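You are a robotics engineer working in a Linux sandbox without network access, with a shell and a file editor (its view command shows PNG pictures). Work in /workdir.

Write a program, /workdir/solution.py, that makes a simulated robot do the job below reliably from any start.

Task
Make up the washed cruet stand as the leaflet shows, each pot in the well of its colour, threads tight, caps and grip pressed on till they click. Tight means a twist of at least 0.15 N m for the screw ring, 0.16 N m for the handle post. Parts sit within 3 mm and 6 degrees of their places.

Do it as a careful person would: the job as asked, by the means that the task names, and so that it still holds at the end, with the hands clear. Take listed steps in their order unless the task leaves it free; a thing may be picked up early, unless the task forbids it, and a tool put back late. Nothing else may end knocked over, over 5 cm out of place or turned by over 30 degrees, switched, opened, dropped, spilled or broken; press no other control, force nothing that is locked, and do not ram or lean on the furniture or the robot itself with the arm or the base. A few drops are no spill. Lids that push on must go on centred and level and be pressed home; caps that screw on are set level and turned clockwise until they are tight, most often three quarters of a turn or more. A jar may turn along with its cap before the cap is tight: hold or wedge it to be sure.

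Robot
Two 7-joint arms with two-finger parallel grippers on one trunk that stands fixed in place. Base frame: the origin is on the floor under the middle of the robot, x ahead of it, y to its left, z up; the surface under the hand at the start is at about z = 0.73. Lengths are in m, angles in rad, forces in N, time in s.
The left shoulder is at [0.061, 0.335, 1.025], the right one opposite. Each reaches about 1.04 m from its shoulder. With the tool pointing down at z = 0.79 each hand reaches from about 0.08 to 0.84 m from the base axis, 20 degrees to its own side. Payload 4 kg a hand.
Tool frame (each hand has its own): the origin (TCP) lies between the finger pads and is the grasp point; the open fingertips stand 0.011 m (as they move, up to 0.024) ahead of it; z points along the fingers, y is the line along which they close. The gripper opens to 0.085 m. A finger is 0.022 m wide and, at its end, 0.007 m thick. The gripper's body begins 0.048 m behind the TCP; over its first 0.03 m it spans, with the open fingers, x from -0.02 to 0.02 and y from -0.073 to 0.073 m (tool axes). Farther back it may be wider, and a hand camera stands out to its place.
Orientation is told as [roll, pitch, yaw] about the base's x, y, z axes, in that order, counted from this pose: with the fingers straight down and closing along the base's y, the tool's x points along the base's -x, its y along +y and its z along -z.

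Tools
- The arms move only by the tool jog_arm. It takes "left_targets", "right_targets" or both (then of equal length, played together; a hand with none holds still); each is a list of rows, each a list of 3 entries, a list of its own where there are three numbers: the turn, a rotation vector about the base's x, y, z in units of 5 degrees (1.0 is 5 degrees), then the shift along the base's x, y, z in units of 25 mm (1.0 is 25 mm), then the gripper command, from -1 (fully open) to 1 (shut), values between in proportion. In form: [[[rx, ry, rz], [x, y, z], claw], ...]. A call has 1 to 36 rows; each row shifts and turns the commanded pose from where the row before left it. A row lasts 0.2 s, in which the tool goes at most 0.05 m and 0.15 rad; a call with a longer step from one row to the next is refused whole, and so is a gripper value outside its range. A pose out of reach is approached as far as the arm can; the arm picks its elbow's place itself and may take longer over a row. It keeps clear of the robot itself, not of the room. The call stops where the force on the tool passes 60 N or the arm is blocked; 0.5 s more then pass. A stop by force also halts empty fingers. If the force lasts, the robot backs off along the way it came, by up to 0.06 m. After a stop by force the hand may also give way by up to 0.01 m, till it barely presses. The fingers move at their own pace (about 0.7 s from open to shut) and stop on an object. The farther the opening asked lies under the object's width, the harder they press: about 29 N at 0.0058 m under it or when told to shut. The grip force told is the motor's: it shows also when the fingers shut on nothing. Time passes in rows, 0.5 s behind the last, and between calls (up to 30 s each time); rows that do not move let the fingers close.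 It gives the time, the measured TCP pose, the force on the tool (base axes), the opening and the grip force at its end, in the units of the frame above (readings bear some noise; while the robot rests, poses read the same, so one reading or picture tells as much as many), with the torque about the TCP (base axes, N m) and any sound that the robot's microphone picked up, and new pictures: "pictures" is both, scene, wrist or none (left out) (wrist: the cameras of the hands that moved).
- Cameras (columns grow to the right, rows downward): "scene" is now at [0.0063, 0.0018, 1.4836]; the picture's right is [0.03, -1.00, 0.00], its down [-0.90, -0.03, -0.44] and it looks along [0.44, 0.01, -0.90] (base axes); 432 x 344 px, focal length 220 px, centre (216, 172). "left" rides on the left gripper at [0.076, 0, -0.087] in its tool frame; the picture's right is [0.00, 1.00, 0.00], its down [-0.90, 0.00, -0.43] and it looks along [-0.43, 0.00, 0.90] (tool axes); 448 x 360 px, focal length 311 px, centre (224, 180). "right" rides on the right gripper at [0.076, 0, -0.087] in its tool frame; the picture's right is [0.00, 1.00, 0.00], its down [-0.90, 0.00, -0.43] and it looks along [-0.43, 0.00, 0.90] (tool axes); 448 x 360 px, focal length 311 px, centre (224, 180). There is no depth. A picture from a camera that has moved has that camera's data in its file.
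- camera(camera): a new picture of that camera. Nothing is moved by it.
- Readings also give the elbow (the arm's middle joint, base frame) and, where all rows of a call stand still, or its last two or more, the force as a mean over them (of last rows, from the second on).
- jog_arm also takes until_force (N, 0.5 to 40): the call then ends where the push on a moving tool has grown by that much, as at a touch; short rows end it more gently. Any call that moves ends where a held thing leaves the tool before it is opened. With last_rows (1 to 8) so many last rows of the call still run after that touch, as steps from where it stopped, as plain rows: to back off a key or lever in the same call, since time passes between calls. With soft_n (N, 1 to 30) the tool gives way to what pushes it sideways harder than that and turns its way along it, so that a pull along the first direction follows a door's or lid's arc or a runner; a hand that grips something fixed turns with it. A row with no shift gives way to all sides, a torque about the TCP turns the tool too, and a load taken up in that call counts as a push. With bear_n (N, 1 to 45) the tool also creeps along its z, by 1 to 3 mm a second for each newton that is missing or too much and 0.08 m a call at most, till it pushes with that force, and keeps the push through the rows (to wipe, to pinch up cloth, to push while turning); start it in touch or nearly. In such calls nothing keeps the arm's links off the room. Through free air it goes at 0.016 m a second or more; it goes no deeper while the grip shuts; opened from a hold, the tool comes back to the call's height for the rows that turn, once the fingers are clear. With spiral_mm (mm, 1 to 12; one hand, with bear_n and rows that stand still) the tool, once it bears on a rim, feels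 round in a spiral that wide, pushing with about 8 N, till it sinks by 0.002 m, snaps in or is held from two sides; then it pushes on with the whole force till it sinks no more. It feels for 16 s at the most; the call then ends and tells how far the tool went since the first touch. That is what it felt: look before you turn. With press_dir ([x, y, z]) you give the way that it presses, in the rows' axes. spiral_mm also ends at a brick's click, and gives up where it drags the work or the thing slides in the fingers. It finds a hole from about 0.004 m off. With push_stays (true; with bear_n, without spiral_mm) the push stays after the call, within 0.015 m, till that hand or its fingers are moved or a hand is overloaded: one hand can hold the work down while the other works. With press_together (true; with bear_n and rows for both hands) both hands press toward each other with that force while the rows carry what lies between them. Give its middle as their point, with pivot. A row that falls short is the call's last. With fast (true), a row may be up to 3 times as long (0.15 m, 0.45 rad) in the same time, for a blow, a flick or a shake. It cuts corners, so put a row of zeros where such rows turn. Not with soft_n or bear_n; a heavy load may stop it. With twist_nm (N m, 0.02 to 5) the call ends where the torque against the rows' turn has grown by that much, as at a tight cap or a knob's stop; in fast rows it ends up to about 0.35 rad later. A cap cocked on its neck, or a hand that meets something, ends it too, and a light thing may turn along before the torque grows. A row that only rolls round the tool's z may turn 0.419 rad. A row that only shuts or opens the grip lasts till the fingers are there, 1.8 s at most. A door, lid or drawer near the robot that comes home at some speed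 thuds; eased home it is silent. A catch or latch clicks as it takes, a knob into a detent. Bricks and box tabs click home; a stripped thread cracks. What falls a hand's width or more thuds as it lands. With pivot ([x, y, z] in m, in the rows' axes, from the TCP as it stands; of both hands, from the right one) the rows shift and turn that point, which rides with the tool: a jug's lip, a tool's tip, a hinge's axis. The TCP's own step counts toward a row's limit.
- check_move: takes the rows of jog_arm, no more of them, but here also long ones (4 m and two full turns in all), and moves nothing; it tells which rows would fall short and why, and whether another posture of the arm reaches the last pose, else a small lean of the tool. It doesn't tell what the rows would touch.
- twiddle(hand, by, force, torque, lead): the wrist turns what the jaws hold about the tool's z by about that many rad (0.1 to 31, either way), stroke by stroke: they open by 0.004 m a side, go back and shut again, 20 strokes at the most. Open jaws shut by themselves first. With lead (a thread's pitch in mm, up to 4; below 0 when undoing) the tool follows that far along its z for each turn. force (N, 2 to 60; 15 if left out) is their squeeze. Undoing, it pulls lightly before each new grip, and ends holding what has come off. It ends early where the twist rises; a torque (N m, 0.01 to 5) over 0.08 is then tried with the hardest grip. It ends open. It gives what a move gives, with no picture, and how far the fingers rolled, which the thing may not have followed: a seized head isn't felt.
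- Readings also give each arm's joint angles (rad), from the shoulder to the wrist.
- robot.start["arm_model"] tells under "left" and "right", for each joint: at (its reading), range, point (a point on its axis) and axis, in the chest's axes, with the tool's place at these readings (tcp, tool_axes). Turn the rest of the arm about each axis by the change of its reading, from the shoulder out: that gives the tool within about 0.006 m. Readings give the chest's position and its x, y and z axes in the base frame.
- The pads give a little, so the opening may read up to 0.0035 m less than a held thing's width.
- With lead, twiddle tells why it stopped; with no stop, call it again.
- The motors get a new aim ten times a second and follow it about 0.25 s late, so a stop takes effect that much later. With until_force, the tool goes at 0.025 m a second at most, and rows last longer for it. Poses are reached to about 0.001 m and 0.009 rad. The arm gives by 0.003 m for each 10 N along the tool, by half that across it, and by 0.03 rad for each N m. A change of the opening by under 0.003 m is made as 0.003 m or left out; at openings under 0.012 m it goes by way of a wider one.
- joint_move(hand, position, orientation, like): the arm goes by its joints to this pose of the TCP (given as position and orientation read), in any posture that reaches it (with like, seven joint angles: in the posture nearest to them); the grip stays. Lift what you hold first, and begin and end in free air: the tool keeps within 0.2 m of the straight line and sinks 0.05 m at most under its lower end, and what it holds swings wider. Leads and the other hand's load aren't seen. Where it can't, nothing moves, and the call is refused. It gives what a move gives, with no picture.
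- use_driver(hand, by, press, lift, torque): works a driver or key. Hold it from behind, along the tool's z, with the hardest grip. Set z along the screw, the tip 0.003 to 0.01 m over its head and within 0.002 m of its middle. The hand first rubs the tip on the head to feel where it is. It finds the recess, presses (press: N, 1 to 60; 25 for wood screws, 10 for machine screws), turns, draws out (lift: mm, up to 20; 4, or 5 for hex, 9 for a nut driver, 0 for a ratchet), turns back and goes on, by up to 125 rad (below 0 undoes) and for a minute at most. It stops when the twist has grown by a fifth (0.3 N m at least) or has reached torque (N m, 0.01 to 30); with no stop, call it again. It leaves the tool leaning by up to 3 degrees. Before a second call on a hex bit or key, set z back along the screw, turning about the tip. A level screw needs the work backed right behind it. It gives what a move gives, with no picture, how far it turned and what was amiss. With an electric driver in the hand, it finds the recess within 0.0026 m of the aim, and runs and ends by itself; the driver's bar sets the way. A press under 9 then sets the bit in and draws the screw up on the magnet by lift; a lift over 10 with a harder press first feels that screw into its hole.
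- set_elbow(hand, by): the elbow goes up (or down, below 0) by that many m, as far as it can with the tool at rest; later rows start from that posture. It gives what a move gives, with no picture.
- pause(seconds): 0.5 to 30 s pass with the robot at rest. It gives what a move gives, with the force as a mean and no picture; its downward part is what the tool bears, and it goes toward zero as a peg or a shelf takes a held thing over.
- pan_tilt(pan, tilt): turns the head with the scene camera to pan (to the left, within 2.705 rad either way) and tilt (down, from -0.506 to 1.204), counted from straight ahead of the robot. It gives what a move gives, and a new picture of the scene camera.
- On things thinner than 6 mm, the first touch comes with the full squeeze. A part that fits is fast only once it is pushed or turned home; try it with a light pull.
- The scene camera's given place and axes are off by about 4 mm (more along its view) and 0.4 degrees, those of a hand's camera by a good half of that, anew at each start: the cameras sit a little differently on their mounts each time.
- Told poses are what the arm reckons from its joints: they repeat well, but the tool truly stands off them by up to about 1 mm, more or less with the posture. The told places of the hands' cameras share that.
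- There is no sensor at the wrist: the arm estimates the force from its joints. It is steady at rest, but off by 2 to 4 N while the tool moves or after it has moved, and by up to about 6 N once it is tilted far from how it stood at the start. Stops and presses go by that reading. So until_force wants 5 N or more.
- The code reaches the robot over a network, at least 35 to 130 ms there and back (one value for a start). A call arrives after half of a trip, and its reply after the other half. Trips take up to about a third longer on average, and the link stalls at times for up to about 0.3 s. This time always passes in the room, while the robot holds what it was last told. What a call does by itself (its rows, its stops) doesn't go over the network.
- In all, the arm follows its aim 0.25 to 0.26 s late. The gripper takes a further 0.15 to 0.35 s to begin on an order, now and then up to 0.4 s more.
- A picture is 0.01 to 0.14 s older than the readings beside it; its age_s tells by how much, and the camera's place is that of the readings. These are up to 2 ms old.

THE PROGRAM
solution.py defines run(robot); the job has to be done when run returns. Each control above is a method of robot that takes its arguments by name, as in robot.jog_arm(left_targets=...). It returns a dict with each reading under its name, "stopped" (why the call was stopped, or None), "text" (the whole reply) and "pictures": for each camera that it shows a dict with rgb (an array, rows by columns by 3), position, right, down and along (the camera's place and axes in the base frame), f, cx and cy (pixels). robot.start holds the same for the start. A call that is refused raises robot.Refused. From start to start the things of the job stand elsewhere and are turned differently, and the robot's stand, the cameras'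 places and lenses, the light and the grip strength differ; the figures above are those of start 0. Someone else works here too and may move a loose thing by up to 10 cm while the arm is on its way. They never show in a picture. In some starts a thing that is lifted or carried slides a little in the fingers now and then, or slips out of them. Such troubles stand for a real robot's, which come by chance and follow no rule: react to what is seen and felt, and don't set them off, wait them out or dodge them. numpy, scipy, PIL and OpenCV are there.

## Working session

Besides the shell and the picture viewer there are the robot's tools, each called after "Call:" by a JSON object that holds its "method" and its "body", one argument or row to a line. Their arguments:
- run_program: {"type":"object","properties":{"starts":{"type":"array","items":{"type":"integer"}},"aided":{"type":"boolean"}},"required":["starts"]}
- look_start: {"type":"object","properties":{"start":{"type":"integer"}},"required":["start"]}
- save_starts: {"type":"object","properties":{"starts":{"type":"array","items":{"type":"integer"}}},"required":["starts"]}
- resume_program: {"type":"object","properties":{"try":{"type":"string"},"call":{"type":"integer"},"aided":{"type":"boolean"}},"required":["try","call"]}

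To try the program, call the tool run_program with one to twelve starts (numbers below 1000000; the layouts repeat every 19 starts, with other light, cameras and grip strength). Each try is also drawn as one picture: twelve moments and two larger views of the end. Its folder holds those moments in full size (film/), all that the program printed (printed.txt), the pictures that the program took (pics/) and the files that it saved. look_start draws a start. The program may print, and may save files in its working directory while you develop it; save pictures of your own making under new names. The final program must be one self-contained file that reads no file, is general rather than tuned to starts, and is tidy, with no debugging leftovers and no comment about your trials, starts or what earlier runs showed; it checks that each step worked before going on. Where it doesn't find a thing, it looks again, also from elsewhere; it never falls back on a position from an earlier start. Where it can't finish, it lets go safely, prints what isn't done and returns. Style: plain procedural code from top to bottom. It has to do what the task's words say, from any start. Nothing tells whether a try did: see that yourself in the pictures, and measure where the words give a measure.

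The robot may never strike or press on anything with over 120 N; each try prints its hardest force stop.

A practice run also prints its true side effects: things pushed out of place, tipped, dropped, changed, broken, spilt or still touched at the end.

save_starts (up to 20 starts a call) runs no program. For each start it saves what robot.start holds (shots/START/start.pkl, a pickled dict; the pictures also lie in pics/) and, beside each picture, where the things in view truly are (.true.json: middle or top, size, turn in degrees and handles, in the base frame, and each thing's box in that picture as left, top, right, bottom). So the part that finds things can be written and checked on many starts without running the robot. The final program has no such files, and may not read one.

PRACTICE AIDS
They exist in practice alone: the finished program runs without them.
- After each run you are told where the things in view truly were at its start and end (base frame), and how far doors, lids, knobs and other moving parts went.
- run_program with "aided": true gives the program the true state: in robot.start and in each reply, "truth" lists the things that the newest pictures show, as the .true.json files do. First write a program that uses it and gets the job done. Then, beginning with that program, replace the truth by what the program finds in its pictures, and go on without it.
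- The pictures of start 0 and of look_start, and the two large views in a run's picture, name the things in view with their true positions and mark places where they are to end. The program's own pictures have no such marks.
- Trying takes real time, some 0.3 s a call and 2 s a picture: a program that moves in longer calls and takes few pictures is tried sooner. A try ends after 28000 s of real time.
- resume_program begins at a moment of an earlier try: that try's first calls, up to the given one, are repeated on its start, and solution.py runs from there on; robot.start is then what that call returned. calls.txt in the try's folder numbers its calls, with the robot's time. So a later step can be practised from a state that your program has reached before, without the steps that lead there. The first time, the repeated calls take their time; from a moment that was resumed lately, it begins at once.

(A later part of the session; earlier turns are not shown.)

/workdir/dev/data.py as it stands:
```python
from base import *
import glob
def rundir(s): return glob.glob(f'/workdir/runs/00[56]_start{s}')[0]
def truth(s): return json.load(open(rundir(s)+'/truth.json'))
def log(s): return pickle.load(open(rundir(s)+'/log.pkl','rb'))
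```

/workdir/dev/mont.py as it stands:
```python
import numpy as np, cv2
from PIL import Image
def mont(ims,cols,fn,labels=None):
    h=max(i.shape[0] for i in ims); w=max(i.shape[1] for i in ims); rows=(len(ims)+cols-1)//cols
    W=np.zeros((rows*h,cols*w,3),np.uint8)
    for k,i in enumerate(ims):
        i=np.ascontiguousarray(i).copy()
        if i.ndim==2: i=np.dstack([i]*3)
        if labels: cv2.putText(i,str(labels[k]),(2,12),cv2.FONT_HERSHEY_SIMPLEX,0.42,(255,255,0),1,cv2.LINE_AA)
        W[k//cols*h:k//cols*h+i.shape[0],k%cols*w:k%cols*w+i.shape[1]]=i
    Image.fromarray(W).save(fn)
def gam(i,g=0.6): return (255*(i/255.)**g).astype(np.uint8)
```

```bash
cd /workdir && cat dev/src/70_plan*
```

```text
# ---------------------------------------------------------------------------------------------
# Choosing how to take hold of a part and where to put it. A hold has a hand, a pose and a cost.
# ---------------------------------------------------------------------------------------------

SPARE = 0.014  # how much wider than a part the fingers open to pass it


def hold_cost(job, hand, p, R, width, but):
    """How awkward and how cramped a hand is at a pose; inf where it cannot be."""
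    arm = job.arms[hand]
    cost = max(strain(arm, p, R), strain(arm, p + 0.035 * UP, R))
    if cost == np.inf or ground_gap(job, hand_at(p, R, width)).min() < 0.0015:
        return np.inf
    spare = room(job, hand_at(p, R, width + SPARE), but)
    cost += 300 * max(0.0, 0.012 - spare) + job.whim * job.dice.random()
    return np.inf if spare < 0.002 else cost


def holds_about(job, hand, centre, p, R, width, but=()):
    """A tool pose, given about a point, turned all round that point: the best holds first."""
    holds = [Thing(hand=hand, yaw=yaw, p=centre + turn_z(yaw) @ p, R=turn_z(yaw) @ R, width=width)
             for yaw in np.arange(36) * np.pi / 18]
    for hold in holds:
        hold.cost = (hold_cost(job, hand, hold.p, hold.R, width, but)
                     + 0.15 * np.linalg.norm(turn_vector(hold.R @ job.aim[hand][1].T)))
    return sorted(holds, key=lambda hold: hold.cost)


def from_above(job, hand, lean, shape, foot, but):
    """The best hold on a standing part."""
    (tips, width), R = GRASP[shape], tool_axes(0.0, lean)
    p = (tips + 0.011 * np.sin(lean) + 0.005) * UP + (0.005 - tip_reach(width)) * R[:, 2]
    return holds_about(job, hand, foot, p, R, width, but)[0]


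def resting(part, polar):
    """A held part as it would rest at an angle from upright on the origin, and the tool's pose."""
    x, y, z = part.grip_axis
    if abs(y) > 0.7:
        R, azimuth = tool_axes(0.0), np.copysign(np.pi / 2, y)
    else:
        held_at = np.arctan2(-x, -z)
        R, azimuth = tool_axes(0.0, np.copysign(polar, held_at) - held_at), np.pi * (held_at < 0)
    lying = laid(part.shape, np.zeros(3), polar, azimuth)
    return lying, lying.foot - R @ part.grip_foot, R


def rights_itself(shape, polar):
    """Whether a shape that is let go at an angle from upright surely settles on its foot."""
    base = max(r for r, z in PROFILES[shape] if z == 0) / 1000
    return polar == 0 or polar < np.arctan2(base, balance_point(shape)) - 0.35


def lean_cost(R):
    return 1.5 * angle_between(R[:, 2], -UP) ** 2 + 3 * abs(R[2, 1])


@lru_cache(maxsize=None)
def slanted_grips(shape):
    """Ways in which the fingers fit round a shape, each with an angle from upright at which it
    could then be put down. The pads reach past its axis by a depth, and may be off to a side."""
    profile, balance, grips = np.array(PROFILES[shape]) / 1000, balance_point(shape), []
    bands = [(2 * a[0], a[1], b[1]) for a, b in zip(profile, profile[1:])
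             if a[0] == b[0] and b[1] > a[1]]
    polars = [polar for polar in (0.25, 0.5, 0.7) if rights_itself(shape, polar)]
    leans = np.radians(np.arange(-170, 171, 10))
    pads = [*product((0.012, 0.007, 0.003), (0, -0.007, 0.007)), (0.001, -0.009), (0.001, 0.009)]
    for (width, lo, hi), lean, (depth, aside) in product(bands, leans, pads):
        inset, R = min(0.008, (hi - lo) / 2), tool_axes(0.0, lean)
        at = np.clip(balance + 0.005, lo + inset, hi - inset)
        p = at * UP + R @ [aside, 0, depth - tip_reach(width)]
        held = Thing(shape=shape, foot=np.zeros(3), axis=UP, grip_foot=-p @ R, grip_axis=R[2])
        if min(part_gap(held, hand_at(p, R, width + w)).min() for w in (0.004, SPARE)) < 0.0012:
            continue
        cost = np.interp(depth, [0.001, 0.003, 0.012], [3.0, 0.55, 0.0]) + 100 * abs(aside)
        cost += 20 * abs(at - balance) + (hi - lo < 0.005)
        for polar in polars + rests(shape)[:-1]:
            _, down, axes = resting(held, polar)
            if axes[2, 2] < -0.45 and hand_at(down, axes, width)[:, 2].min() > 0.003:
                grips.append(Thing(p=p, R=R, width=width, polar=polar,
                                   cost=cost + 2 * polar + (polar > 0) + lean_cost(axes)))
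    return grips


def end_holds(job, part):
    """Holds on a lying part by its two ends, in which the tool may lean far out after it."""
    width, holds = HEIGHT[part.shape], []
    polar = min(rests(part.shape), key=lambda polar: abs(polar - np.pi / 2))
    if width + SPARE < FULL_OPEN and max(abs(part.axis[2]), abs(np.cos(polar))) < 0.15:
        for side, lean in product((0.5, -0.5), np.linspace(-1.1, 1.1, 23)):
            R = tool_axes(np.arctan2(part.axis[1], part.axis[0]) + side * np.pi, lean)
            p = middle_of(part) + (0.006 - tip_reach(width)) * R[:, 2]
            p[2] += max(0.0, 0.003 - ground_gap(job, hand_at(p, R, width)).min())
            holds.append(Thing(p=p, R=R, width=width, polar=polar, cost=12 + lean_cost(R)))
    return holds


def any_hold(job, part):
    """The best hold on a part, however it lies, for putting it down nearer to upright."""
    tilt, holds = tilt_of(part), end_holds(job, part)
    frame = turn_z(np.arctan2(part.axis[1], part.axis[0])) @ turn_y(tilt)
    for axes in [frame @ turn_z(spin) for spin in np.arange(24) * np.pi / 12]:
        for grip in slanted_grips(part.shape):
            R, cost = axes @ grip.R, grip.cost
            if R[2, 2] < -0.45 and abs(R[2, 1]) < 0.3:
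                if not rights_itself(part.shape, grip.polar):
                    cost += 7 if grip.polar > tilt - 0.3 else 3
                holds.append(copy_of(grip, p=part.foot + axes @ grip.p, R=R,
                                     cost=cost + lean_cost(R)))
    best = Thing(cost=np.inf)
    for hold, hand in product(sorted(holds, key=lambda hold: hold.cost), HANDS):
        if hold.cost < best.cost:
            cost = hold.cost + hold_cost(job, hand, hold.p, hold.R, hold.width, [part])
            best = copy_of(hold, hand=hand, cost=cost) if cost < best.cost else best
    return best


def below(job, step):
    """The parts that are already on a step's spot."""
    return [part for part in seated(job) if part.step.spot == step.spot]


def seating_costs(job, step):
    """What it costs each hand to seat a part, and the lean of the tool that a far seat needs."""
    seat, under = on_tray(job.tray, step.spot, step.height), below(job, step)
    for lean in (0.0, 0.15, 0.3):
        costs = {hand: from_above(job, hand, lean, step.shape, seat, under).cost for hand in HANDS}
        if min(costs.values()) < np.inf:
            return costs, lean
    raise Trouble('neither hand has room at the seat of the %s' % step.shape)


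def choose_hold(job, part, step):
    """A hold that takes a part straight to its seat (its polar is None), or else one that takes
    it to a better place first."""
    (seating, lean), direct, relays = seating_costs(job, step), [], []
    for hand in HANDS if tilt_of(part) < LEVEL else ():
        hold = from_above(job, hand, lean, part.shape, part.foot, [part])
        cost = hold.cost + seating[hand] - min(seating.values()) + 0.4 * is_parked(job, hand)
        direct.append(copy_of(hold, cost=cost, polar=None))
        relays.append(copy_of(from_above(job, hand, 0.0, part.shape, part.foot, [part]), polar=0.0))
    for holds, most in ((direct, 6 + job.whim), (relays, 3)):
        if any(hold.cost < most for hold in holds):
            return min(holds, key=lambda hold: hold.cost)
    hold = any_hold(job, part)
    if hold.cost == np.inf:
        raise Trouble('neither hand has room to take the %s' % part.shape)
    return hold


def ease(arm, p, choices):
    """The least strain at a point and a little over it, with the best of some tool axes."""
    return min(max(strain(arm, p + rise * UP, R) for rise in (0.0, 0.055)) for R in choices)


def ease_of_taking(arm, p, azimuth=0.0, lean=0.0):
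    return ease(arm, p, [tool_axes(azimuth, lean), tool_axes(azimuth + np.pi, -lean)])


def free_place(job, hand, polar, step):
    """The best hold for putting the held part down on a free piece of the board, where a hand
    can take it on from."""
    part, (seating, _) = job.held[hand], seating_costs(job, step)
    lying, p, R = resting(part, polar)
    spots = job.board.foot + (BOARD_Z - TABLE_Z) * UP + grid(0.125, 0.40, 0.025)
    spare = np.min([slab_gap(job.tray, TRAY_HALF, 1, spots)]
                   + [part_gap(other, spots + 0.02 * UP) for other in located(job)], axis=0)
    spare -= np.abs(skin(lying)[:, :2]).max()
    spots, spare = spots[spare > 0.015], spare[spare > 0.015]
    all_round = [turn_z(yaw) @ R for yaw in np.arange(8) * np.pi / 4]
    costs = [50 * max(0.0, 0.055 - gap) + distance(spot[:2], job.aim[hand][0][:2])
             + ease(job.arms[hand], spot, all_round)
             + min(seating[taker] + ease_of_taking(job.arms[taker], spot) for taker in HANDS)
             for spot, gap in zip(spots + p[2] * UP, spare)]
    best = Thing(cost=np.inf)
    for k in np.argsort(costs)[:90:3]:
        if costs[k] < best.cost or best.cost == np.inf:
            for hold in holds_about(job, hand, spots[k], p, R, part.width):
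                hold.cost += min(costs[k], 50)
                if not rights_itself(part.shape, polar):
                    x, y, _ = turn_z(hold.yaw) @ lying.axis
                    hold.cost += min(20, *(ease_of_taking(arm, spots[k] + 0.03 * UP, np.arctan2(y, x),
                                                          polar / 2) for arm in job.arms.values()))
                best = copy_of(hold, spot=spots[k]) if hold.cost < best.cost else best
    if best.cost == np.inf:
        raise Trouble('there is no free place for the %s' % part.shape)
    return best
```

```bash
cd /workdir && cat dev/src/80_work*
```

```text
# ---------------------------------------------------------------------------------------------
# Picking up and putting down
# ---------------------------------------------------------------------------------------------

def clear_of(part, p, R, margin):
    """The point over p at which the fingers are by a margin above a part."""
    return p + UP * (skin(part)[:, 2].max() + margin - hand_at(p, R, 0.03)[:, 2].min())


def pick_up(job, part, hold):
    """Looks at the part from above and again from close by, takes it, and checks the grip."""
    hand, planned, p, R = hold.hand, copy_of(part), hold.p, hold.R
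    park(job, other_hand(hand))
    job.claw[hand] = hold.width + SPARE
    view = travel(job, hand, p, R, look=R[2, 2] < -0.9)
    for last in (False, True):
        if last:
            view = come_down(job, hand, clear_of(part, p, R, 0.02), R, look=True)
        if view is not None:
            check_on(job, part, [view])
        swing = turn_onto(planned.axis, part.axis)
        p, R = middle_of(part) + swing @ (hold.p - middle_of(planned)), swing @ hold.R
        if (distance(p, hold.p) > 0.015 or angle_between(planned.axis, part.axis) > 0.15
                or hold_cost(job, hand, p, R, hold.width, [part]) == np.inf):
            raise Trouble('the %s needs another hold' % part.shape)
    rise = unit(UP - R[:, 1] * R[2, 1])
    way = straight(job.aim[hand], p + rise * (job.aim[hand][0] - p)[2] * 0.9, R)
    if jog(job, hand, way + straight(way[-1], p, step=0.005), until_force=8)['stopped']:
        raise Trouble('the fingers met something on their way to the %s' % part.shape)
    jog(job, hand, [0.0])
    if abs(opening_of(job, hand) + 0.0007 - hold.width) > 0.004:
        move(job, hand, [hold.width + SPARE + 0.01] + straight(job.aim[hand], p + 0.08 * UP))
        raise Trouble('the fingers missed the %s' % part.shape)
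    p, R = pose(job, hand)
    part.grip_foot, part.grip_axis = (part.foot - p) @ R, squared(part.axis @ R)
    part.grip_foot[1] = -part.grip_axis[1] * HEIGHT[part.shape] / 2
    part.width, job.held[hand] = opening_of(job, hand), part
    lose(part)


def let_go(job, hand, force=0.0):
    """Eases off, opens the fingers and rises clear of the part; gives the view from there."""
    part, (p, R) = job.held[hand], job.aim[hand]
    eased = (p + GIVE * force * UP, R)
    jog(job, hand, [eased, part.width + SPARE - 0.003])
    job.held[hand] = None
    return move(job, hand, straight(job.aim[hand], clear_of(part, *eased, 0.05)), look=True)


def put_down(job, hand, polar, step):
    """Lowers the held part onto a free piece of the board, at an angle from upright."""
    part, hold = job.held[hand], free_place(job, hand, polar, step)
    view = travel(job, hand, hold.p, hold.R, look=True)
    fit_in_hand(job, hand, view)
    take_stock(job, [view], hold.spot, (0.1, 0.1))
    lying, p, R = resting(part, polar)
    about = turn_z(hold.yaw)
    lying.foot, lying.axis = hold.spot + about @ lying.foot, about @ lying.axis
    p, R = hold.spot + about @ p, about @ R
    if min(room(job, skin(lying)), room(job, hand_at(p, R, part.width + SPARE))) < 0.001:
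        raise Trouble('the place for the %s is not free' % part.shape)
    come_down(job, hand, p + 0.06 * UP, R)
    come_down(job, hand, p + 0.012 * UP, R)
    jog(job, hand, straight(job.aim[hand], p - 0.003 * UP, step=0.002), until_force=5)
    part.foot, part.axis = lying.foot, lying.axis
    if rights_itself(part.shape, polar):
        part.foot, part.axis = np.r_[lying.foot[:2], BOARD_Z], UP
    take_stock(job, [let_go(job, hand)], hold.spot, (0.1, 0.1))


def empty_hands(job, step):
    """Puts down whatever is still held, and notes it if a part has slipped out."""
    for hand, part in job.held.items():
        if part is None:
            if job.claw[hand] < opening_of(job, hand) - 0.004:
                jog(job, hand, [opening_of(job, hand) + SPARE])
            continue
        jog(job, hand, [job.aim[hand]] * 3)
        part.step = None
        lose(part, pose(job, hand)[0])
        if opening_of(job, hand) < 0.004:
            job.held[hand] = None
        else:
            lean = angle_between(part.grip_axis, -UP)
            put_down(job, hand, min(rests(part.shape), key=lambda polar: abs(polar - lean)
                                    + 0.9 * (polar > 0) * (lean < 1.1)), step)


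# ---------------------------------------------------------------------------------------------
# Fitting the parts
# ---------------------------------------------------------------------------------------------

# Screwed parts: how far over their seats the threads meet, and the turns that run them down.
THREADS = {'post': (0.0055, 4.7), 'ring': (0.0062, 3.4)}
SNAP_FITS = ('dust cap', 'grip', 'cap')


def press(job, hand, force, **options):
    """Bears down with a force until the tool has come to rest."""
    jog(job, hand, [job.aim[hand]] * 7, bear_n=force, press_dir=[0, 0, -1], **options)


def held_foot(job, hand):
    p, R = pose(job, hand)
    return p + R @ job.held[hand].grip_foot


def line_up(job, hand, step):
    """Brings the held part over its seat by two looks at both; gives the tool's pose for the seat."""
    part, under = job.held[hand], below(job, step)
    mouth = max([BOARD_Z + STUD_TOP] + [other.foot[2] + HEIGHT[other.shape] for other in under])
    seat, (_, p, R) = on_tray(job.tray, step.spot, step.height), resting(part, 0.0)
    hold, views = holds_about(job, hand, seat, p, R, part.width, under)[0], []
    hover = (mouth + 0.012 - seat[2]) * UP
    for last in (False, True):
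        if hold.cost == np.inf:
            raise Trouble('the hand has no room at the seat of the %s' % part.shape)
        views.append(come_down(job, hand, hold.p + hover, hold.R, look=True) if last
                     else travel(job, hand, hold.p, hold.R, look=True))
        if not fit_in_hand(job, hand, views[-1]) and last:
            raise Trouble('the %s does not show between the fingers' % part.shape)
        if not follow_tray(job, views[-1:]):
            raise Trouble('the tray does not show')
        planned, seat = seat, on_tray(job.tray, step.spot, step.height)
        if distance(planned, seat) > 0.01:
            return line_up(job, hand, step)
        take_stock(job, views[-1:], seat, (0.12, 0.12))
        _, p, R = resting(part, 0.0)
        hold.p, hold.R = seat + turn_z(hold.yaw) @ p, turn_z(hold.yaw) @ R
        hold.cost = hold_cost(job, hand, hold.p, hold.R, part.width, under)
    move(job, hand, straight(job.aim[hand], hold.p + hover - 0.003 * UP, hold.R))
    return hold.p, hold.R


def insert(job, hand, step):
    """Lowers the held part onto its seat by touch, and feels round if it hangs on a rim."""
    home = BOARD_Z + step.height + THREADS.get(step.shape, [0.0])[0]
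    slack = 0.007 if step.shape in SNAP_FITS else 0.0028
    for _ in range(3):
        p, R = line_up(job, hand, step)
        job.snapped = False
        jog(job, hand, straight(job.aim[hand], p - 0.003 * UP, R, step=0.004), until_force=6)
        press(job, hand, 9)
        if held_foot(job, hand)[2] > home + slack:
            press(job, hand, 10, spiral_mm=4)
        if opening_of(job, hand) < job.held[hand].width - 0.004:
            raise Trouble('the %s slipped out' % step.shape)
        if held_foot(job, hand)[2] < home + slack:
            return
    raise Trouble('the %s does not go onto its seat' % step.shape)


def touch_top(job, hand, part):
    """Sets the fingertips on top of a seated part; gives how high it stands over its seat."""
    arm, opening = job.arms[hand], 0.0155 if part.shape == 'ring' else 0.0
    for lean in (0.0,) if part.shape in THREADS else (0.0, 0.15, 0.3):
        R = tool_axes(bearing(arm, part.foot) + np.pi + 0.5, lean)
        p = part.foot + HEIGHT[part.shape] * UP - R @ [-0.011 * (lean > 0), 0, tip_reach(opening)]
        if strain(arm, p + 0.014 * UP, R) < np.inf:
            break
    way = straight(job.aim[hand], np.r_[job.aim[hand][0][:2], p[2] + 0.014])
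    move(job, hand, way + sweep(job, hand, way[-1], (p + 0.014 * UP, R)) + [opening])
    jog(job, hand, straight(job.aim[hand], p - 0.006 * UP, step=0.003), until_force=6)
    press(job, hand, 8)
    return pose(job, hand)[0][2] - p[2]


def lift_off(job, hand, force):
    """Takes the fingertips off a part that they have pressed on."""
    p, R = job.aim[hand]
    for _ in range(2):
        if not jog(job, hand, straight(job.aim[hand], p + (GIVE * force + 0.014) * UP))['stopped']:
            return


def wind(job, hand, part, turns, rise):
    """Runs a screwed part down its thread, stroke by stroke, pressing so that nothing turns along.
    It stands higher than its seat by the given rise at first."""
    (tips, width), arm, turned = GRASP[part.shape], job.arms[hand], 0.0
    while turned < turns:
        left = rise * max(0.0, 1 - turned / (turns - 0.5))
        p = part.foot + (left + tips + tip_reach(width)) * UP
        eased = (job.aim[hand][0] + GIVE * 8 * UP, job.aim[hand][1])
        back = job.now[hand + '_joint angles'][6] * arm.senses[6] + 2.0
        R = tool_axes(np.arctan2(-eased[1][1, 0], -eased[1][0, 0]))
        way = straight(eased, np.r_[p[:2], eased[0][2]], R)
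        jog(job, hand, [eased, width + 0.011] + way + swung(way[-1], p, back))
        move(job, hand, straight(job.aim[hand], p) + [0.0])
        if abs(opening_of(job, hand) - width) > 0.004:
            raise Trouble('the fingers missed the %s' % part.shape)
        jog(job, hand, [job.aim[hand]] * 3 + swung(job.aim[hand], job.aim[hand][0], -4.0), bear_n=8)
        turned += 4.0 / (2 * np.pi)
    jog(job, hand, [(job.aim[hand][0] + GIVE * 8 * UP, job.aim[hand][1]), width + 0.011])


def tighten_ring(job, hand, part):
    """With the fingertips bearing hard on the ring, the shaker stays put while it is turned."""
    for stroke in range(3):
        if stroke and abs(touch_top(job, hand, part)) > 0.003:
            lift_off(job, hand, 8)
            raise Trouble('the fingertips are not on top of the ring')
        (p, R), height = job.aim[hand], pose(job, hand)[0][2]
        p = p + 0.002 * unit((job.arms[hand].shoulder - p) * [1, 1, 0])
        way = straight(job.aim[hand], p, step=0.0005) + [(p, R)] * 3
        way += swung((p, R), p, -0.4, step=0.06)
        jog(job, hand, way + way[-1:] * 3, bear_n=42)
        if pose(job, hand)[0][2] < height - 0.003:
            jog(job, hand, [pose(job, hand), 2 * RADIUS['ring'] + SPARE])
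            raise Trouble('the fingertips slid off the ring')
        lift_off(job, hand, 42)


def tighten_post(job, part):
    """The fingers slip on the shaft, so the last twist is given from the side, on the foot."""
    centre, width, holds = part.foot + 0.011 * UP, 2 * RADIUS['post'], []
    for hand, lean in product(HANDS, np.radians((-38, -45, 50, 57))):
        R = tool_axes(0.0, lean)
        p = (0.004 - tip_reach(width)) * R[:, 2]
        for hold in holds_about(job, hand, centre, p, R, width, [part])[:8]:
            end = swung((hold.p, hold.R), centre, -0.3)[-1]
            hold.cost += hold_cost(job, hand, *end, width, [part]) + abs(lean)
            holds.append(hold)
    hold = min(holds, key=lambda hold: hold.cost + 3 * is_parked(job, hold.hand))
    if hold.cost == np.inf:
        raise Trouble('neither hand has room at the foot of the post')
    hand, stroke = hold.hand, swung((hold.p, hold.R), centre, -0.3, step=0.05)
    park(job, other_hand(hand))
    job.claw[hand] = width + SPARE
    travel(job, hand, hold.p, hold.R)
    come_down(job, hand, hold.p + 0.03 * UP, hold.R)
    move(job, hand, straight(job.aim[hand], hold.p, hold.R, step=0.01))
    for _ in range(2):
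        jog(job, hand, [0.0])
        jog(job, hand, stroke + [width + SPARE] + stroke[::-2] + [(hold.p, hold.R)])
    move(job, hand, straight(job.aim[hand], hold.p + 0.05 * UP, step=0.02))


def screw_home(job, hand, part):
    """Turns a part that sits on its thread until it is down, and then tight."""
    rise, turns = THREADS[part.shape]
    job.held[hand] = None
    for _ in range(3):
        wind(job, hand, part, turns, rise)
        rise, turns = touch_top(job, hand, part), 1.2
        if rise < 0.002:
            break
        lift_off(job, hand, 8)
    else:
        job.faults.append('the %s is not screwed down' % part.shape)
        return
    if part.shape == 'ring':
        tighten_ring(job, hand, part)
    else:
        lift_off(job, hand, 8)
        tighten_post(job, part)


def push_home(job, hand, part):
    """Presses the held part home, a snap fit until it clicks; gives the view after letting go."""
    force = 9 if part.step.height < WELL_RIM else 13
    for force in ((18, 24) if part.shape in SNAP_FITS else (force,)):
        press(job, hand, force)
        if job.snapped:
            break
    return let_go(job, hand, force)


def click_home(job, hand, part):
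    """Presses harder than the grip can bear, with the fingertips on top of the part."""
    touch_top(job, hand, part)
    press(job, hand, 36)
    lift_off(job, hand, 36)
    if not job.snapped:
        job.faults.append('the %s was not heard to click' % part.shape)


def shows_seated(job, part, views, rise):
    foot = part.foot + rise * UP
    trial = fit_part(copy_of(part, foot=foot), views, located(job, [part]), level=True)
    return trial.share > 0.2 and distance(trial.foot, foot) < 0.003


def check_seated(job, part, view, rises=(0.0,)):
    """Makes sure, if need be from more sides, that a part is on its seat or a rise above it."""
    for last in (False, True):
        views = look_round(job, part.foot) if last else [view]
        follow_tray(job, views)
        if any(shows_seated(job, part, views, rise) for rise in rises):
            return
    part.step = None
    lose(part)
    raise Trouble('the %s is not in its place' % part.shape)


def view_over(job, hand, part):
    return view_of(job, hand, part.foot, bearing(job.arms[hand], part.foot) + np.pi)


def make_fast(job, hand, part):
    """Screws or presses home a part that is on its seat, and looks whether it is there."""
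    view = None
    if part.shape in THREADS:
        screw_home(job, hand, part)
    elif job.held[hand] is part:
        view = push_home(job, hand, part)
    if part.shape in SNAP_FITS and not job.snapped:
        click_home(job, hand, part)
        view = None
    hand = other_hand(hand) if is_parked(job, hand) else hand
    check_seated(job, part, view or view_over(job, hand, part))


def bring(job, part, step):
    """Takes a loose part onto its seat and gives the hand that holds it there. A part that lies,
    or stands badly for that, is only put down in a better way."""
    if tilt_of(part) > LEVEL:
        check_on(job, part, look_round(job, middle_of(part)))
    hold = choose_hold(job, part, step)
    pick_up(job, part, hold)
    if hold.polar is not None:
        put_down(job, hold.hand, hold.polar, step)
        return None
    insert(job, hold.hand, step)
    part.step, part.axis, part.foot = step, UP, on_tray(job.tray, step.spot, step.height)
    return hold.hand


def make_step(job, step):
    """Does one step of the leaflet, starting afresh after any trouble; gives whether it is done.
    The more attempts fail, the more the choice among the holds is left to chance."""
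    for attempt in range(16):
        job.whim = 0.5 * max(0, attempt - 4)
        try:
            empty_hands(job, step)
            part = next((part for part in seated(job) if part.step is step), None)
            if part is not None:
                hand = min(HANDS, key=seating_costs(job, step)[0].get)
                check_seated(job, part, view_over(job, hand, part), (0.0, 0.003, 0.006))
            else:
                part = find_part(job, step)
                if part is None:
                    return False
                hand = bring(job, part, step)
            if hand is not None:
                make_fast(job, hand, part)
                return True
        except (Trouble, job.robot.Refused) as trouble:
            print('trouble:', trouble)
    return False


def give_up(job, step):
    """Lets go of what is still held, if need be by lowering it where it is."""
    try:
        empty_hands(job, step)
    except (Trouble, job.robot.Refused):
        for hand in [hand for hand in HANDS if job.held[hand] is not None]:
            low = np.r_[job.aim[hand][0][:2], TABLE_Z]
            jog(job, hand, straight(job.aim[hand], low, step=0.005), until_force=6)
            jog(job, hand, [job.held[hand].width + SPARE])
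            job.held[hand] = None


def run(robot):
    start = robot.start
    steps = [Thing(shape=s, colour=c, spot=spot, height=z) for s, c, spot, z in STEPS]
    job = Thing(robot=robot, now=start, snapped=False, surveys=0, faults=[], arms={}, aim={},
                claw={}, held={}, mounts={}, whim=0.0, dice=np.random.default_rng(0),
                parts=[Thing(shape=step.shape, colour=step.colour, step=None, foot=None, axis=UP,
                             views=[], score=0.0, last_seen=None) for step in steps])
    for hand in HANDS:
        job.arms[hand] = read_arm(start['arm_model'][hand], np.array(start['chest position']))
        job.aim[hand], job.claw[hand] = pose(job, hand), FULL_OPEN
        job.held[hand], job.mounts[hand] = None, np.zeros(6)
    try:
        first_look(job)
        while steps and make_step(job, steps[0]):
            steps.pop(0)
        if steps:
            give_up(job, steps[0])
        for hand in HANDS:
            park(job, hand)
    except (Trouble, robot.Refused) as trouble:
        print('trouble:', trouble)
    for step in steps:
        print('not done: the %s %s for the %s spot' % (step.colour, step.shape, step.spot))
    for fault in job.faults:
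        print('not done:', fault)
    if not steps and not job.faults:
        print('the cruet stand is made up')
```

```bash
cd /workdir && cat dev/t_flip4.py dev/ed.py dev/build.py dev/show.sh dev/brief.sh; cat dev/exp_drop.py
```

```text
from t_flip3 import *
MARK={'liner':(19,1),'chilli pot':(23,1),'dust cap':(14,0),'cap':(15.5,0),'sifter':(12,0),'ring':(17,0),'toothpick pot':(11.6,1),'shaker':(12.1,1)}
def meas(a,v,r,kind):
    t=np.arange(48)*np.pi/24; ring=np.c_[np.cos(t),np.sin(t),0*t]; top=a.foot+HEIGHT[a.shape]*UP
    if kind=='edge':
        off,clear,_=edge_offsets(v,top+r*ring,np.cross(UP,ring),2); return np.mean(clear*np.exp(-(off/1.0)**2))
    if kind=='edge2':
        off,clear,pull=edge_offsets(v,top+r*ring,np.cross(UP,ring),2); return np.mean(clear*np.exp(-((off/np.linalg.norm(pull,axis=1)+.0003)/.0006)**2))
    if kind=='in':
        rs=r-np.arange(0,.004,.0005); px=[normals(v,top+q*ring,np.cross(UP,ring)) for q in rs]
        c=np.array([(sample(v.field,p[0])[:,:2]*p[2]).sum(1) for p in px]); return np.mean(c.max(0))
    if kind=='in2':
        rs=r-np.arange(.001,.007,.0005); c=np.array([np.linalg.norm(sample(v.field,project(v,top+q*ring))[:,:2],axis=1) for q in rs]); return np.mean(c.max(0))
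G=collections.defaultdict(list)
for run,n,who,a,f,v0 in D:
    if a.shape not in MARK: continue
    v=make_view(dict(rgb=v0.rgb,cx=v0.centre[0]+.5,cy=v0.centre[1]+.5,f=v0.f,position=v0.eye,right=v0.axes[0],down=v0.axes[1],along=v0.axes[2]),'left')
    r,attop=MARK[a.shape]; near=distance(v.eye,a.foot)<.22
    for kind in('edge','edge2','in','in2'): G[kind,near,a.shape,attop!=f].append(meas(a,v,r/1000,kind))
for kind in('edge','edge2','in','in2'):
  for near in(True,False):
    print(kind,'near' if near else 'far',' | '.join('%s %s'%(s[:5],' '.join('%s%s'%('-+'[m],'/'.join('%d'%x for x in 100*np.percentile(G[kind,near,s,m],[0,50,100]))) for m in(False,True) if G[kind,near,s,m])) for s in MARK))
def sub(f,a,b):
    f='/workdir/dev/src/'+f+'.py'; s=open(f).read(); assert s.count(a)==1,(f,s.count(a),a); open(f,'w').write(s.replace(a,b))
def redef(f,name,new):
    import re
    f='/workdir/dev/src/'+f+'.py'; s=open(f).read(); m=re.search(r'^def %s\(.*?(?=^\S|\Z)'%name,s[s.index('def %s('%name):].replace('\n)','\n '),re.S|re.M)
    i=s.index('def %s('%name); m=re.search(r'\n(?=[^\s])',s[i:]); j=i+m.start()+1 if m else len(s)
    old=s[i:j]; tail=old[len(old.rstrip('\n')):]
    open(f,'w').write(s[:i]+new.strip('\n')+tail+s[j:])
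import glob,sys
# usage: build.py [extra files appended]; without extras -> the clean final program
s=''.join(open(f).read() for f in sorted(glob.glob('/workdir/dev/src/*.py')))
for f in sys.argv[1:]: s+='\n'+open(f).read()
open('/workdir/solution.py','w').write(s.rstrip('\n')+'\n')
# show.sh run pattern before after [count]
grep -m${5:-1} -B$3 -A$4 -E "$2" runs/$1/out.txt | sed 's/ M\[[^]]*\]//; s/{.pictures.: .wrist.}/PIC/; s/stopped in row/row/; s/the force on the tool changed by as much as was asked/touch/' | cut -c1-230
# brief.sh run from-pattern n : non-call log lines after the first match
grep -v '^   #' runs/$1/out.txt | grep -A$3 -m${4:-1} -E "$2" | grep -v 'follow_tray\|first_look' | sed 's/est-true/e/; s/ yaw [-0-9.]*//' | cut -c1-${W:-190}
# stress test: lets parts fall on purpose to exercise the recovery
import os as _os
_rng=np.random.default_rng(int(_os.getcwd().split('start')[-1]) if 'start' in _os.getcwd() else 0); _done=set(); _OUT=[]
_lu=line_up
def line_up(job,hand,step):
    if id(step) not in _done:
        _done.add(id(step))
        if _rng.random()<.6:
            way=way_up(job,hand); seat=on_tray(job.tray,step.spot); goal=np.r_[seat[:2],way[-1][0][2]]
            way+=straight(way[-1],goal); k=int(min(_rng.choice([2,2,3,3,4,6,9]),len(way)-1))
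            f0=held_foot(job,hand)
            jog(job,hand,way[:k]+[job.held[hand].width+.012]+way[k:k+2]); jog(job,hand,[0.0])
            log('DROP',step.colour,step.shape,'row',k,'from',_mm(f0),'at',_mm(way[k-1][0])); step.dropped=True
            raise Trouble('test drop')
    return _lu(job,hand,step)
_ms3=make_step; _bad=set()
def make_step(job,step):
    if step.spot in _bad: return True
    t0,n0=job.now['time'],_N[0]
    try: ok=_ms3(job,step)
    except Exception: log(_tb.format_exc()); ok=False; _OUT.append('CRASH')
    log('RESULT',step.colour,step.shape,'dropped' if hasattr(step,'dropped') else '-',ok,'%ds'%(job.now['time']-t0),'#%d'%n0)
    if not ok:
        _bad.add(step.spot); give_up(job,step); _bi.print('FAILED',step.colour,step.shape,'#%d'%n0)
        for h in HANDS: park(job,h)
        ask(job,'pan_tilt',pan=0.0,tilt=1.0)
    return True
def print(*a): log('!!',*a)
```

```bash
cd /workdir && bash dev/show.sh 025_start113 'fell short' 12 3 2 | head -60; sed -n 1,40p dev/t_flip3.py
```

```text
   #663 1931s view_of  l n5 p[0.3388 -0.1367 0.9484] o[-0.002 0.0 3.128] F[-0.9 0.6 0.5] w85.2 q[0.8 0.7 -0.4 1.3 0.3 1.3 -1.2] PIC 
   #664 1936s view_of  l n18 p[0.2696 -0.1712 0.9481] o[-0.002 0.002 0.929] F[1.7 1.6 0.7] w85.2 q[0.7 0.8 -0.9 1.3 0.6 1.4 0.6] PIC 
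   #665 1936s view_of  l n2 p[0.2704 -0.1715 0.9886] o[-0.003 0.002 0.929] F[-1.1 1.3 0.6] w85.2 q[0.7 0.8 -0.9 1.2 0.6 1.5 0.6]  
   #666 1940s view_of joint_move l n0 p[0.2695 -0.172 0.9877] o[-0.002 -0.003 0.93] F[-0.5 -0.1 -0.5] w85.2 q[1.2 0.6 -0.0 1.2 0.0 1.3 1.0]  
   #667 1941s view_of  l n2 p[0.2697 -0.172 0.9486] o[-0.002 -0.003 0.932] F[-0.4 1.3 0.1] w85.2 q[1.2 0.6 -0.0 1.3 0.0 1.2 1.0] PIC 
 take_stock: gone ['pourer'] changed [] 3.2s
 settle: steel sifter [293.6 -135.0 751.4] sh 0.63 sc 1.4 tilt 172.5/180.0 est-true [-0.4 0.0 -1.1] yaw 172.0 
 choose_hold: steel sifter [293.6 -135.0 751.4] sh 0.63 sc 1.4 tilt 172.5/180.0 est-true [-0.4 0.0 -1.1] yaw 172.0 left cost 15.3 polar 1.5707963705062866 tool 56 
   #668 1947s pick_up  l n2 p[0.2703 -0.1718 0.9887] o[-0.004 -0.002 0.932] F[-1.8 1.6 0.0] w38.4 q[1.2 0.6 -0.0 1.2 0.0 1.3 1.0]  
   #669 1950s pick_up joint_move l n0 p[0.2806 -0.14 0.9928] o[-0.201 -0.974 0.649] F[-3.0 0.3 -1.4] w38.4 q[1.6 0.8 -0.0 1.3 0.9 1.6 0.8]  
   #670 1951s pick_up  l n1 p[0.2805 -0.1397 0.9528] o[-0.202 -0.977 0.653] F[-2.7 -0.4 0.7] w38.4 q[1.6 0.8 -0.0 1.3 0.9 1.6 0.7]  
   #671 1952s come_down  l n5 p[0.2803 -0.1398 0.91] o[-0.201 -0.976 0.651] F[-1.4 0.8 2.2] w38.4 q[1.6 0.9 -0.0 1.4 0.9 1.5 0.6] PIC ['left hand out of reach, approached as far as the arm can: row 2 (row 2: the arm would meet the
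!! trouble: the left hand fell short
   #672 1954s view_of  l n3 p[0.2805 -0.14 0.9539] o[-0.204 -0.969 0.648] F[-2.8 0.6 0.2] w84.8 q[1.6 0.8 -0.0 1.3 0.9 1.5 0.7]  
   #673 1955s view_of  l n2 p[0.2805 -0.14 0.9943] o[-0.2 -0.968 0.646] F[-3.8 -0.7 0.3] w84.8 q[1.6 0.8 -0.0 1.3 0.9 1.6 0.8]  
   #674 1959s view_of joint_move l n0 p[0.2702 -0.1721 0.9878] o[0.0 -0.005 0.928] F[-0.5 2.9 -2.1] w84.8 q[1.2 0.6 -0.0 1.2 0.0 1.3 1.0]  
   #675 1960s view_of  l n2 p[0.2705 -0.1715 0.9483] o[0.0 -0.005 0.928] F[-1.1 1.5 -0.4] w84.8 q[1.2 0.6 -0.0 1.3 0.0 1.2 1.0] PIC 
   #676 1964s view_of  l n18 p[0.3389 -0.1363 0.9482] o[0.003 -0.002 3.131] F[-0.4 0.0 0.8] w84.8 q[1.3 0.7 0.5 1.3 -0.3 1.3 -0.8] PIC 
 take_stock: gone ['pourer'] changed [] 2.5s
 settle: steel sifter [293.6 -135.0 751.3] sh 0.62 sc 1.4 tilt 172.5/180.0 est-true [-0.4 0.0 -1.1] yaw 172.0 
 choose_hold: steel sifter [293.6 -135.0 751.3] sh 0.62 sc 1.4 tilt 172.5/180.0 est-true [-0.4 0.0 -1.1] yaw 172.0 left cost 15.4 polar 1.5707963705062866 tool 56 
   #677 1969s pick_up  l n2 p[0.3393 -0.1363 0.9882] o[0.003 0.0 3.131] F[-1.6 0.1 -2.1] w38.4 q[1.3 0.6 0.5 1.2 -0.3 1.4 -0.8]  
   #678 1974s pick_up joint_move l n0 p[0.2808 -0.1399 0.9937] o[-0.197 -0.968 0.649] F[-1.1 2.6 -2.3] w38.4 q[1.6 0.8 0.0 1.3 0.9 1.6 0.8]  
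   #679 1975s pick_up  l n1 p[0.2805 -0.1398 0.9529] o[-0.199 -0.97 0.653] F[-1.7 0.7 1.4] w38.4 q[1.6 0.8 0.0 1.3 0.9 1.5 0.7]  
   #680 1976s come_down  l n5 p[0.2803 -0.1398 0.9124] o[-0.199 -0.972 0.653] F[0.1 0.0 0.6] w38.4 q[1.6 0.9 0.0 1.4 0.9 1.5 0.6] PIC ['left hand out of reach, approached as far as the arm can: row 2 (row 2: the arm would meet the
!! trouble: the left hand fell short
   #681 1978s view_of  l n2 p[0.2803 -0.1394 0.9537] o[-0.203 -0.967 0.651] F[-1.3 -0.6 0.0] w85.2 q[1.6 0.8 -0.0 1.3 0.9 1.5 0.7]  
   #682 1979s view_of  l n2 p[0.2804 -0.14 0.9937] o[-0.202 -0.963 0.651] F[-2.0 0.5 -1.2] w85.2 q[1.6 0.8 -0.0 1.3 0.9 1.6 0.8]  
   #683 1982s view_of joint_move l n0 p[0.2698 -0.1722 0.9885] o[0.002 -0.003 0.928] F[0.3 1.3 -0.2] w85.2 q[1.2 0.6 -0.0 1.2 0.0 1.3 1.0]  
from t_flip import *
import glob,os,collections
def flipped(p): return copy_of(p,foot=p.foot+p.axis*HEIGHT[p.shape],axis=-p.axis)
if not os.path.exists('dev/cache/flip3.pkl'):
    D=[]
    for run,n,who,v,part,tilt in cases([d[5:] for d in sorted(glob.glob('runs/02[245]*'))],('liner','chilli pot','cap','dust cap','sifter','ring','grip','toothpick pot','shaker')):
        if tilt_of(part)>.1 and tilt_of(part)<3: continue
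        if part.shape=='cap' and (run[-3:]=='105' and n>680 or run[-3:]=='108' and n>640): tilt=180
        if tilt is None: tilt=0
        if 10<tilt<170: continue
        if tilt_of(part)>1.5: part=flipped(part)
        a=fit_part(copy_of(part),[v],level=True)
        if a.share<.2 or not sees(v,middle_of(a)[None])[0]: continue
        D.append((run,n,who,a,round(tilt/180),Thing(rgb=v.rgb,eye=v.eye,axes=v.axes,f=v.f,centre=v.centre,free=v.free.astype(np.uint8))))
    pickle.dump(D,open('dev/cache/flip3.pkl','wb'))
D=pickle.load(open('dev/cache/flip3.pkl','rb'))
if __name__=='__main__':
    G=collections.defaultdict(list)
    for d in D: G[d[3].shape,d[4]].append(d)
    ims=[];L=[]; rng=np.random.default_rng(0)
    for k,g in sorted(G.items()):
        if k[0] in('cap','liner','toothpick pot','shaker'): continue
        for i in rng.permutation(len(g))[:5 if not k[1] or k[0]=='sifter' else 3]:
            run,n,who,a,f,v=g[i]; h=int(.036*v.f/distance(v.eye,middle_of(a))); ims.append(cv2.resize(crop_overlay(v,[a],half=h,z=3,both=False,edges=[(np.zeros((0,3)),None,[])]),(128,128))); L.append('%s %s%s'%(run[-2:],k[0][:5],'*'*f))
    mont(ims,9,'view/a.png',L)
```

```bash
cd /workdir && cat dev/dbg.py | head -90; cat dev/lib.py | head -70
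```

```text
# ---- development logging (not part of the final program)
import sys as _sys, pickle as _pickle, time as _time, json as _json, builtins as _bi, traceback as _tb
_LOG=open('out.txt','w',buffering=1); _N=[0]; _TRUTH=[[]]; _JOB=[None]
_TN={'handle post':'post','brown cruet':'cruet','green cruet':'cruet','white shaker':'shaker','blue shaker':'shaker','red chilli pot':'chilli pot','yellow toothpick pot':'toothpick pot','steel liner':'liner','pourer':'pourer','sifter':'sifter','screw ring':'ring','dust cap':'dust cap','wooden grip':'grip','red lid':'lid','yellow cap':'cap'}
def log(*a): _bi.print(*a,file=_LOG)
def print(*a): log('!!',*a); _bi.print(*a)
def _mm(v): return '[%s]'%' '.join('%.1f'%(1000*x) for x in v)
def _true(shape,mid):
    T=[t for t in _TRUTH[0] if _TN.get(t['name'])==shape]
    return min(T,key=lambda t:distance(np.array(t['centre']),mid)) if T else None
def _err(shape,foot,axis):
    mid=foot+axis*HEIGHT[shape]/2; t=_true(shape,mid)
    return 'tilt %.1f'%np.degrees(angle_between(axis,UP))+('' if t is None else '/%.1f est-true %s yaw %s'%(t['tilt'],_mm(mid-t['centre']),t.get('yaw')))
def _terr(tray):
    T=[t for t in _TRUTH[0] if 'tray' in t['name']]
    return '%s %.2f'%(_mm(tray.foot[:2]),np.degrees(tray.yaw))+(' est-true %s %.2f'%(_mm(tray.foot[:2]-T[0]['centre'][:2]),np.degrees(wrap(tray.yaw-np.radians(T[0]['yaw'])))) if T else '')
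_ask=ask
def ask(job,tool,**k):
    _JOB[0]=job
    try: r=_ask(job,tool,**k)
    except job.robot.Refused as e:
        log('   REFUSED',tool,e); raise
    if tool!='check_move': _N[0]+=1
    if r.get('truth') and r.get('pictures'): _TRUTH[0]=r['truth']
    hs=[h for h in HANDS if h+'_targets' in k or k.get('hand')==h]
    known=('time','left_','right_','chest','head','left j','right j','pictures')
    extra=[l.replace("; the commanded pose now lies on the row's line, as far along as the tool got",'') for l in r['text'].split('\n') if l and not l.startswith(known)]
    opts={a:b for a,b in k.items() if not a.endswith('targets') and a not in('hand','position','orientation','like','press_dir') and b!='none'}
    s=' '.join('%s n%d p%s o%s F%s M%s w%.1f q%s'%(h[0],len(k.get(h+'_targets',[])),r[h+'_position'],r[h+'_orientation'],r[h+'_wrist_force'],r[h+'_moment'],r[h+'_gripper_width']*1000,np.round(r[h+'_joint angles'],1).tolist()) for h in hs).replace(', ',' ')
    who=[f.name for f in _tb.extract_stack()[::-1] if f.name not in('ask','jog','move','_w','travel','press','joint_go','<listcomp>')][0]
    log('   #%d %.0fs %s %s'%(_N[0],job.now['time'],who,tool if tool!='jog_arm' else ''),s,opts or '',extra or '')
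    for c,p in (r.get('pictures') or {}).items():
        st=dict(parts=[{a:b for a,b in vars(x).items() if a!='views'}|{'step':x.step and vars(x.step),'held':[h for h in HANDS if job.held[h] is x]} for x in job.parts],mounts=job.mounts,**{a:vars(getattr(job,a)) for a in('tray','board','leaflet') if hasattr(job,a)})
        with open('pics.pkl','ab') as f: _pickle.dump(dict(n=_N[0],cam=c,who=who,pic=p,truth=r.get('truth'),state=st,r={a:b for a,b in job.now.items() if a not in('pictures','truth','text')}),f)
    return r
def _after(name,say):
    f=globals()[name]
    def _w(*a,**k):
        t0=_time.process_time(); r=f(*a,**k)
        try: s=say(r,*a,**k)
        except Exception as e: s='LOGFAIL %r'%e
        if s: log(' %s:'%name,s,'(%.1fs)'%(_time.process_time()-t0) if _time.process_time()-t0>3 else '')
        return r
    globals()[name]=_w
def _pp(p): return '%s %s %s'%(p.colour,p.shape,'lost' if p.foot is None else '%s sh %.2f sc %.1f %s'%(_mm(p.foot),getattr(p,'share',0),p.score,_err(p.shape,p.foot,p.axis)))
_SH={}
_fs=fit_slab
def fit_slab(*a,**k):
    r=_fs(*a,**k); _SH['slab']=_SH.get('slab',[])+[round(float(r),2)]; return r
_al=align
def align(*a,**k):
    r=_al(*a,**k); _SH['al']=(_SH.get('al',[])+[round(float(r[1]),2)])[-10:]; return r
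def _held(job,hand):
    x=job.held[hand]; p,R=pose(job,hand)
    return '%s grip %s ax %.1f %s'%(x.shape,_mm(x.grip_foot),np.degrees(np.arctan2(-x.grip_axis[0],-x.grip_axis[2])),_err(x.shape,p+R@x.grip_foot,R@x.grip_axis))
_after('first_look',lambda r,job:'tray '+_terr(job.tray)+' shares %s\n   '%_SH.pop('slab')+'\n   '.join(_pp(p) for p in job.parts))
_after('settle',lambda r,job,part:_pp(part))
_after('fit_in_hand',lambda r,job,hand,view:'%s %s %s'%(r,_SH['al'][1::2],_held(job,hand)))
_after('follow_tray',lambda r,job,views:'%s %s %s'%(r,_SH.pop('slab'),_terr(job.tray)))
_after('choose_hold',lambda r,job,part,step:'%s %s cost %.1f polar %s tool %.0f'%(_pp(part),r.hand,r.cost,r.polar,np.degrees(np.arccos(min(1,-r.R[2,2])))))
_after('insert',lambda r,job,hand,step:'foot over seat %s'%_mm(held_foot(job,hand)-on_tray(job.tray,step.spot,step.height)))
_after('touch_top',lambda r,job,hand,part:'%s %.1f'%(part.shape,1000*r))
_after('shows_seated',lambda r,job,part,views,rise:'%s %s %s'%(r,_SH['al'][-1],_err(part.shape,part.foot,part.axis)))
_ts=take_stock
def take_stock(job,views,centre,half):
    old={p:p.foot for p in job.parts}; t0=_time.process_time(); r=_ts(job,views,centre,half)
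    ch=[p for p in job.parts if old[p] is not None and p.foot is not None and distance(old[p],p.foot)>1e-9 or (old[p] is None)!=(p.foot is None)]
    if (r or ch) and len(ch)<10: log(' take_stock: gone',[p.shape for p in r],'changed',['%s by %s'%(_pp(p),old[p] is not None and _mm(p.foot-old[p])) for p in ch],'%.1fs'%(_time.process_time()-t0))
    return r
_ms=make_step
def make_step(job,step):
    log('STEP',step.colour,step.shape,step.spot); return _ms(job,step)
# loads the final-style sources as one namespace for offline work
import glob as _g, sys as _s
_s.path.insert(0,'/workdir/dev')
exec(compile(''.join(open(f).read() for f in sorted(_g.glob('/workdir/dev/src/*.py'))),'solution','exec'))
import data, pickle, json, time
SimpleNamespace=Thing
from mont import mont, gam
TNAMES={'handle post':'post','brown cruet':'cruet','green cruet':'cruet','white shaker':'shaker','blue shaker':'shaker','red chilli pot':'chilli pot','yellow toothpick pot':'toothpick pot','steel liner':'liner','pourer':'pourer','sifter':'sifter','screw ring':'ring','dust cap':'dust cap','wooden grip':'grip','red lid':'lid','yellow cap':'cap'}
COL={'handle post':'steel','brown cruet':'brown','green cruet':'green','white shaker':'white','blue shaker':'blue','red chilli pot':'red','yellow toothpick pot':'yellow','steel liner':'steel','pourer':'steel','sifter':'steel','screw ring':'black','dust cap':'red','wooden grip':'brown','red lid':'red','yellow cap':'yellow'}
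def truejob(s):
    T=data.truth(s); st=pickle.load(open(f'/workdir/shots/{s}/start.pkl','rb'))
    job=SimpleNamespace(now=st,parts=[],held={h:None for h in HANDS},aim={})
    job.arms={h:read_arm(st['arm_model'][h],np.array(st['chest position'])) for h in HANDS}
    for t in T:
        c=np.array(t['centre'])
        if t['name'] in TNAMES: pass
        elif 'tray' in t['name']: job.tray=SimpleNamespace(foot=np.array([c[0],c[1],BOARD_Z]),yaw=np.radians(t['yaw']))
        elif 'board' in t['name']: job.board=SimpleNamespace(foot=np.array([c[0],c[1],TABLE_Z]),yaw=0.)
        else:
            ly=np.radians(t['yaw']+90); job.leaflet=SimpleNamespace(foot=np.array([c[0],c[1],TABLE_Z])+turn_z(ly)@[-.0965,0,0],yaw=ly)
    return job
def crop_overlay(view,parts,edges=None,half=55,z=4,centre=None,both=True):
    c=project(view,middle_of(parts[0])[None])[0] if centre is None else centre; x0,y0=np.round(c-half).astype(int)
    M=np.float32([[z,0,-x0*z+(z-1)/2],[0,z,-y0*z+(z-1)/2]])
    im=gam(cv2.warpAffine(view.rgb,M,(2*half*z,2*half*z),flags=cv2.INTER_CUBIC),.7); ov=im.copy()
    for e in edges or [round_edges(p,view) for p in parts]:
        for q,w in zip(project(view,e[0]),e[2]):
            cv2.circle(ov,tuple(np.round(M@[*q,1]).astype(int)),1,(0,255,255) if w>.65 else (255,0,255),-1)
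    return np.hstack([im,ov]) if both else ov
_mv=make_view
def make_view(pic,*a):
    v=_mv(pic,*a); v.rgb=pic['rgb']; return v
def pics(run):
    out=[]
    with open(_g.glob(f'/workdir/runs/{run}')[0]+'/pics.pkl','rb') as f:
        while True:
            try: out.append(pickle.load(f))
            except EOFError: return out
def replay(run,upto=None,P=None):
    "job as the program had it at the picture with index upto (state before that picture), and all views so far"
    P=P or pics(run); k=upto if upto is not None else 15
    st=P[min(k,len(P)-1)]['state']; lay=int(run.split('start')[1])%19
    job=truejob(lay); job.now=P[min(k,len(P)-1)]['r']; job.mounts=st['mounts']
    for a in('tray','board','leaflet'): setattr(job,a,Thing(**st[a]))
    for d in st['parts']:
        p=Thing(**d); p.views=[]; p.step=d['step'] and Thing(**d['step']); job.parts.append(p)
        for h in d['held']: job.held[h]=p
    def view(i):
        e=P[i]; v=make_view(e['pic'],e['cam'],e['r'][e['cam']+'_gripper_width']); remount(v,job.mounts[e['cam']]); return v
    return job,P,view
def fresh(job): job.parts=[Thing(shape=a,colour=b,step=None,foot=None,axis=UP,views=[],score=0.,last_seen=None) for a,b,_,_ in STEPS]
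def pp(p): return '%s %s %s'%(p.colour,p.shape,'lost' if p.foot is None else '%s tilt %d sh %.2f sc %.1f'%(np.round(middle_of(p),3),np.degrees(tilt_of(p)),p.share,p.score))
def survey_of(run):
    P=pics(run); k=min(i for i,e in enumerate(P) if e['who']=='pick_up' or e['state']['mounts']['left'].any()); job,_,view=replay(run,k,P)
    return job,[view(i) for i in range(1,k) if P[i]['cam']!='scene' and P[i+1]['n']-P[i]['n']!=3]
```

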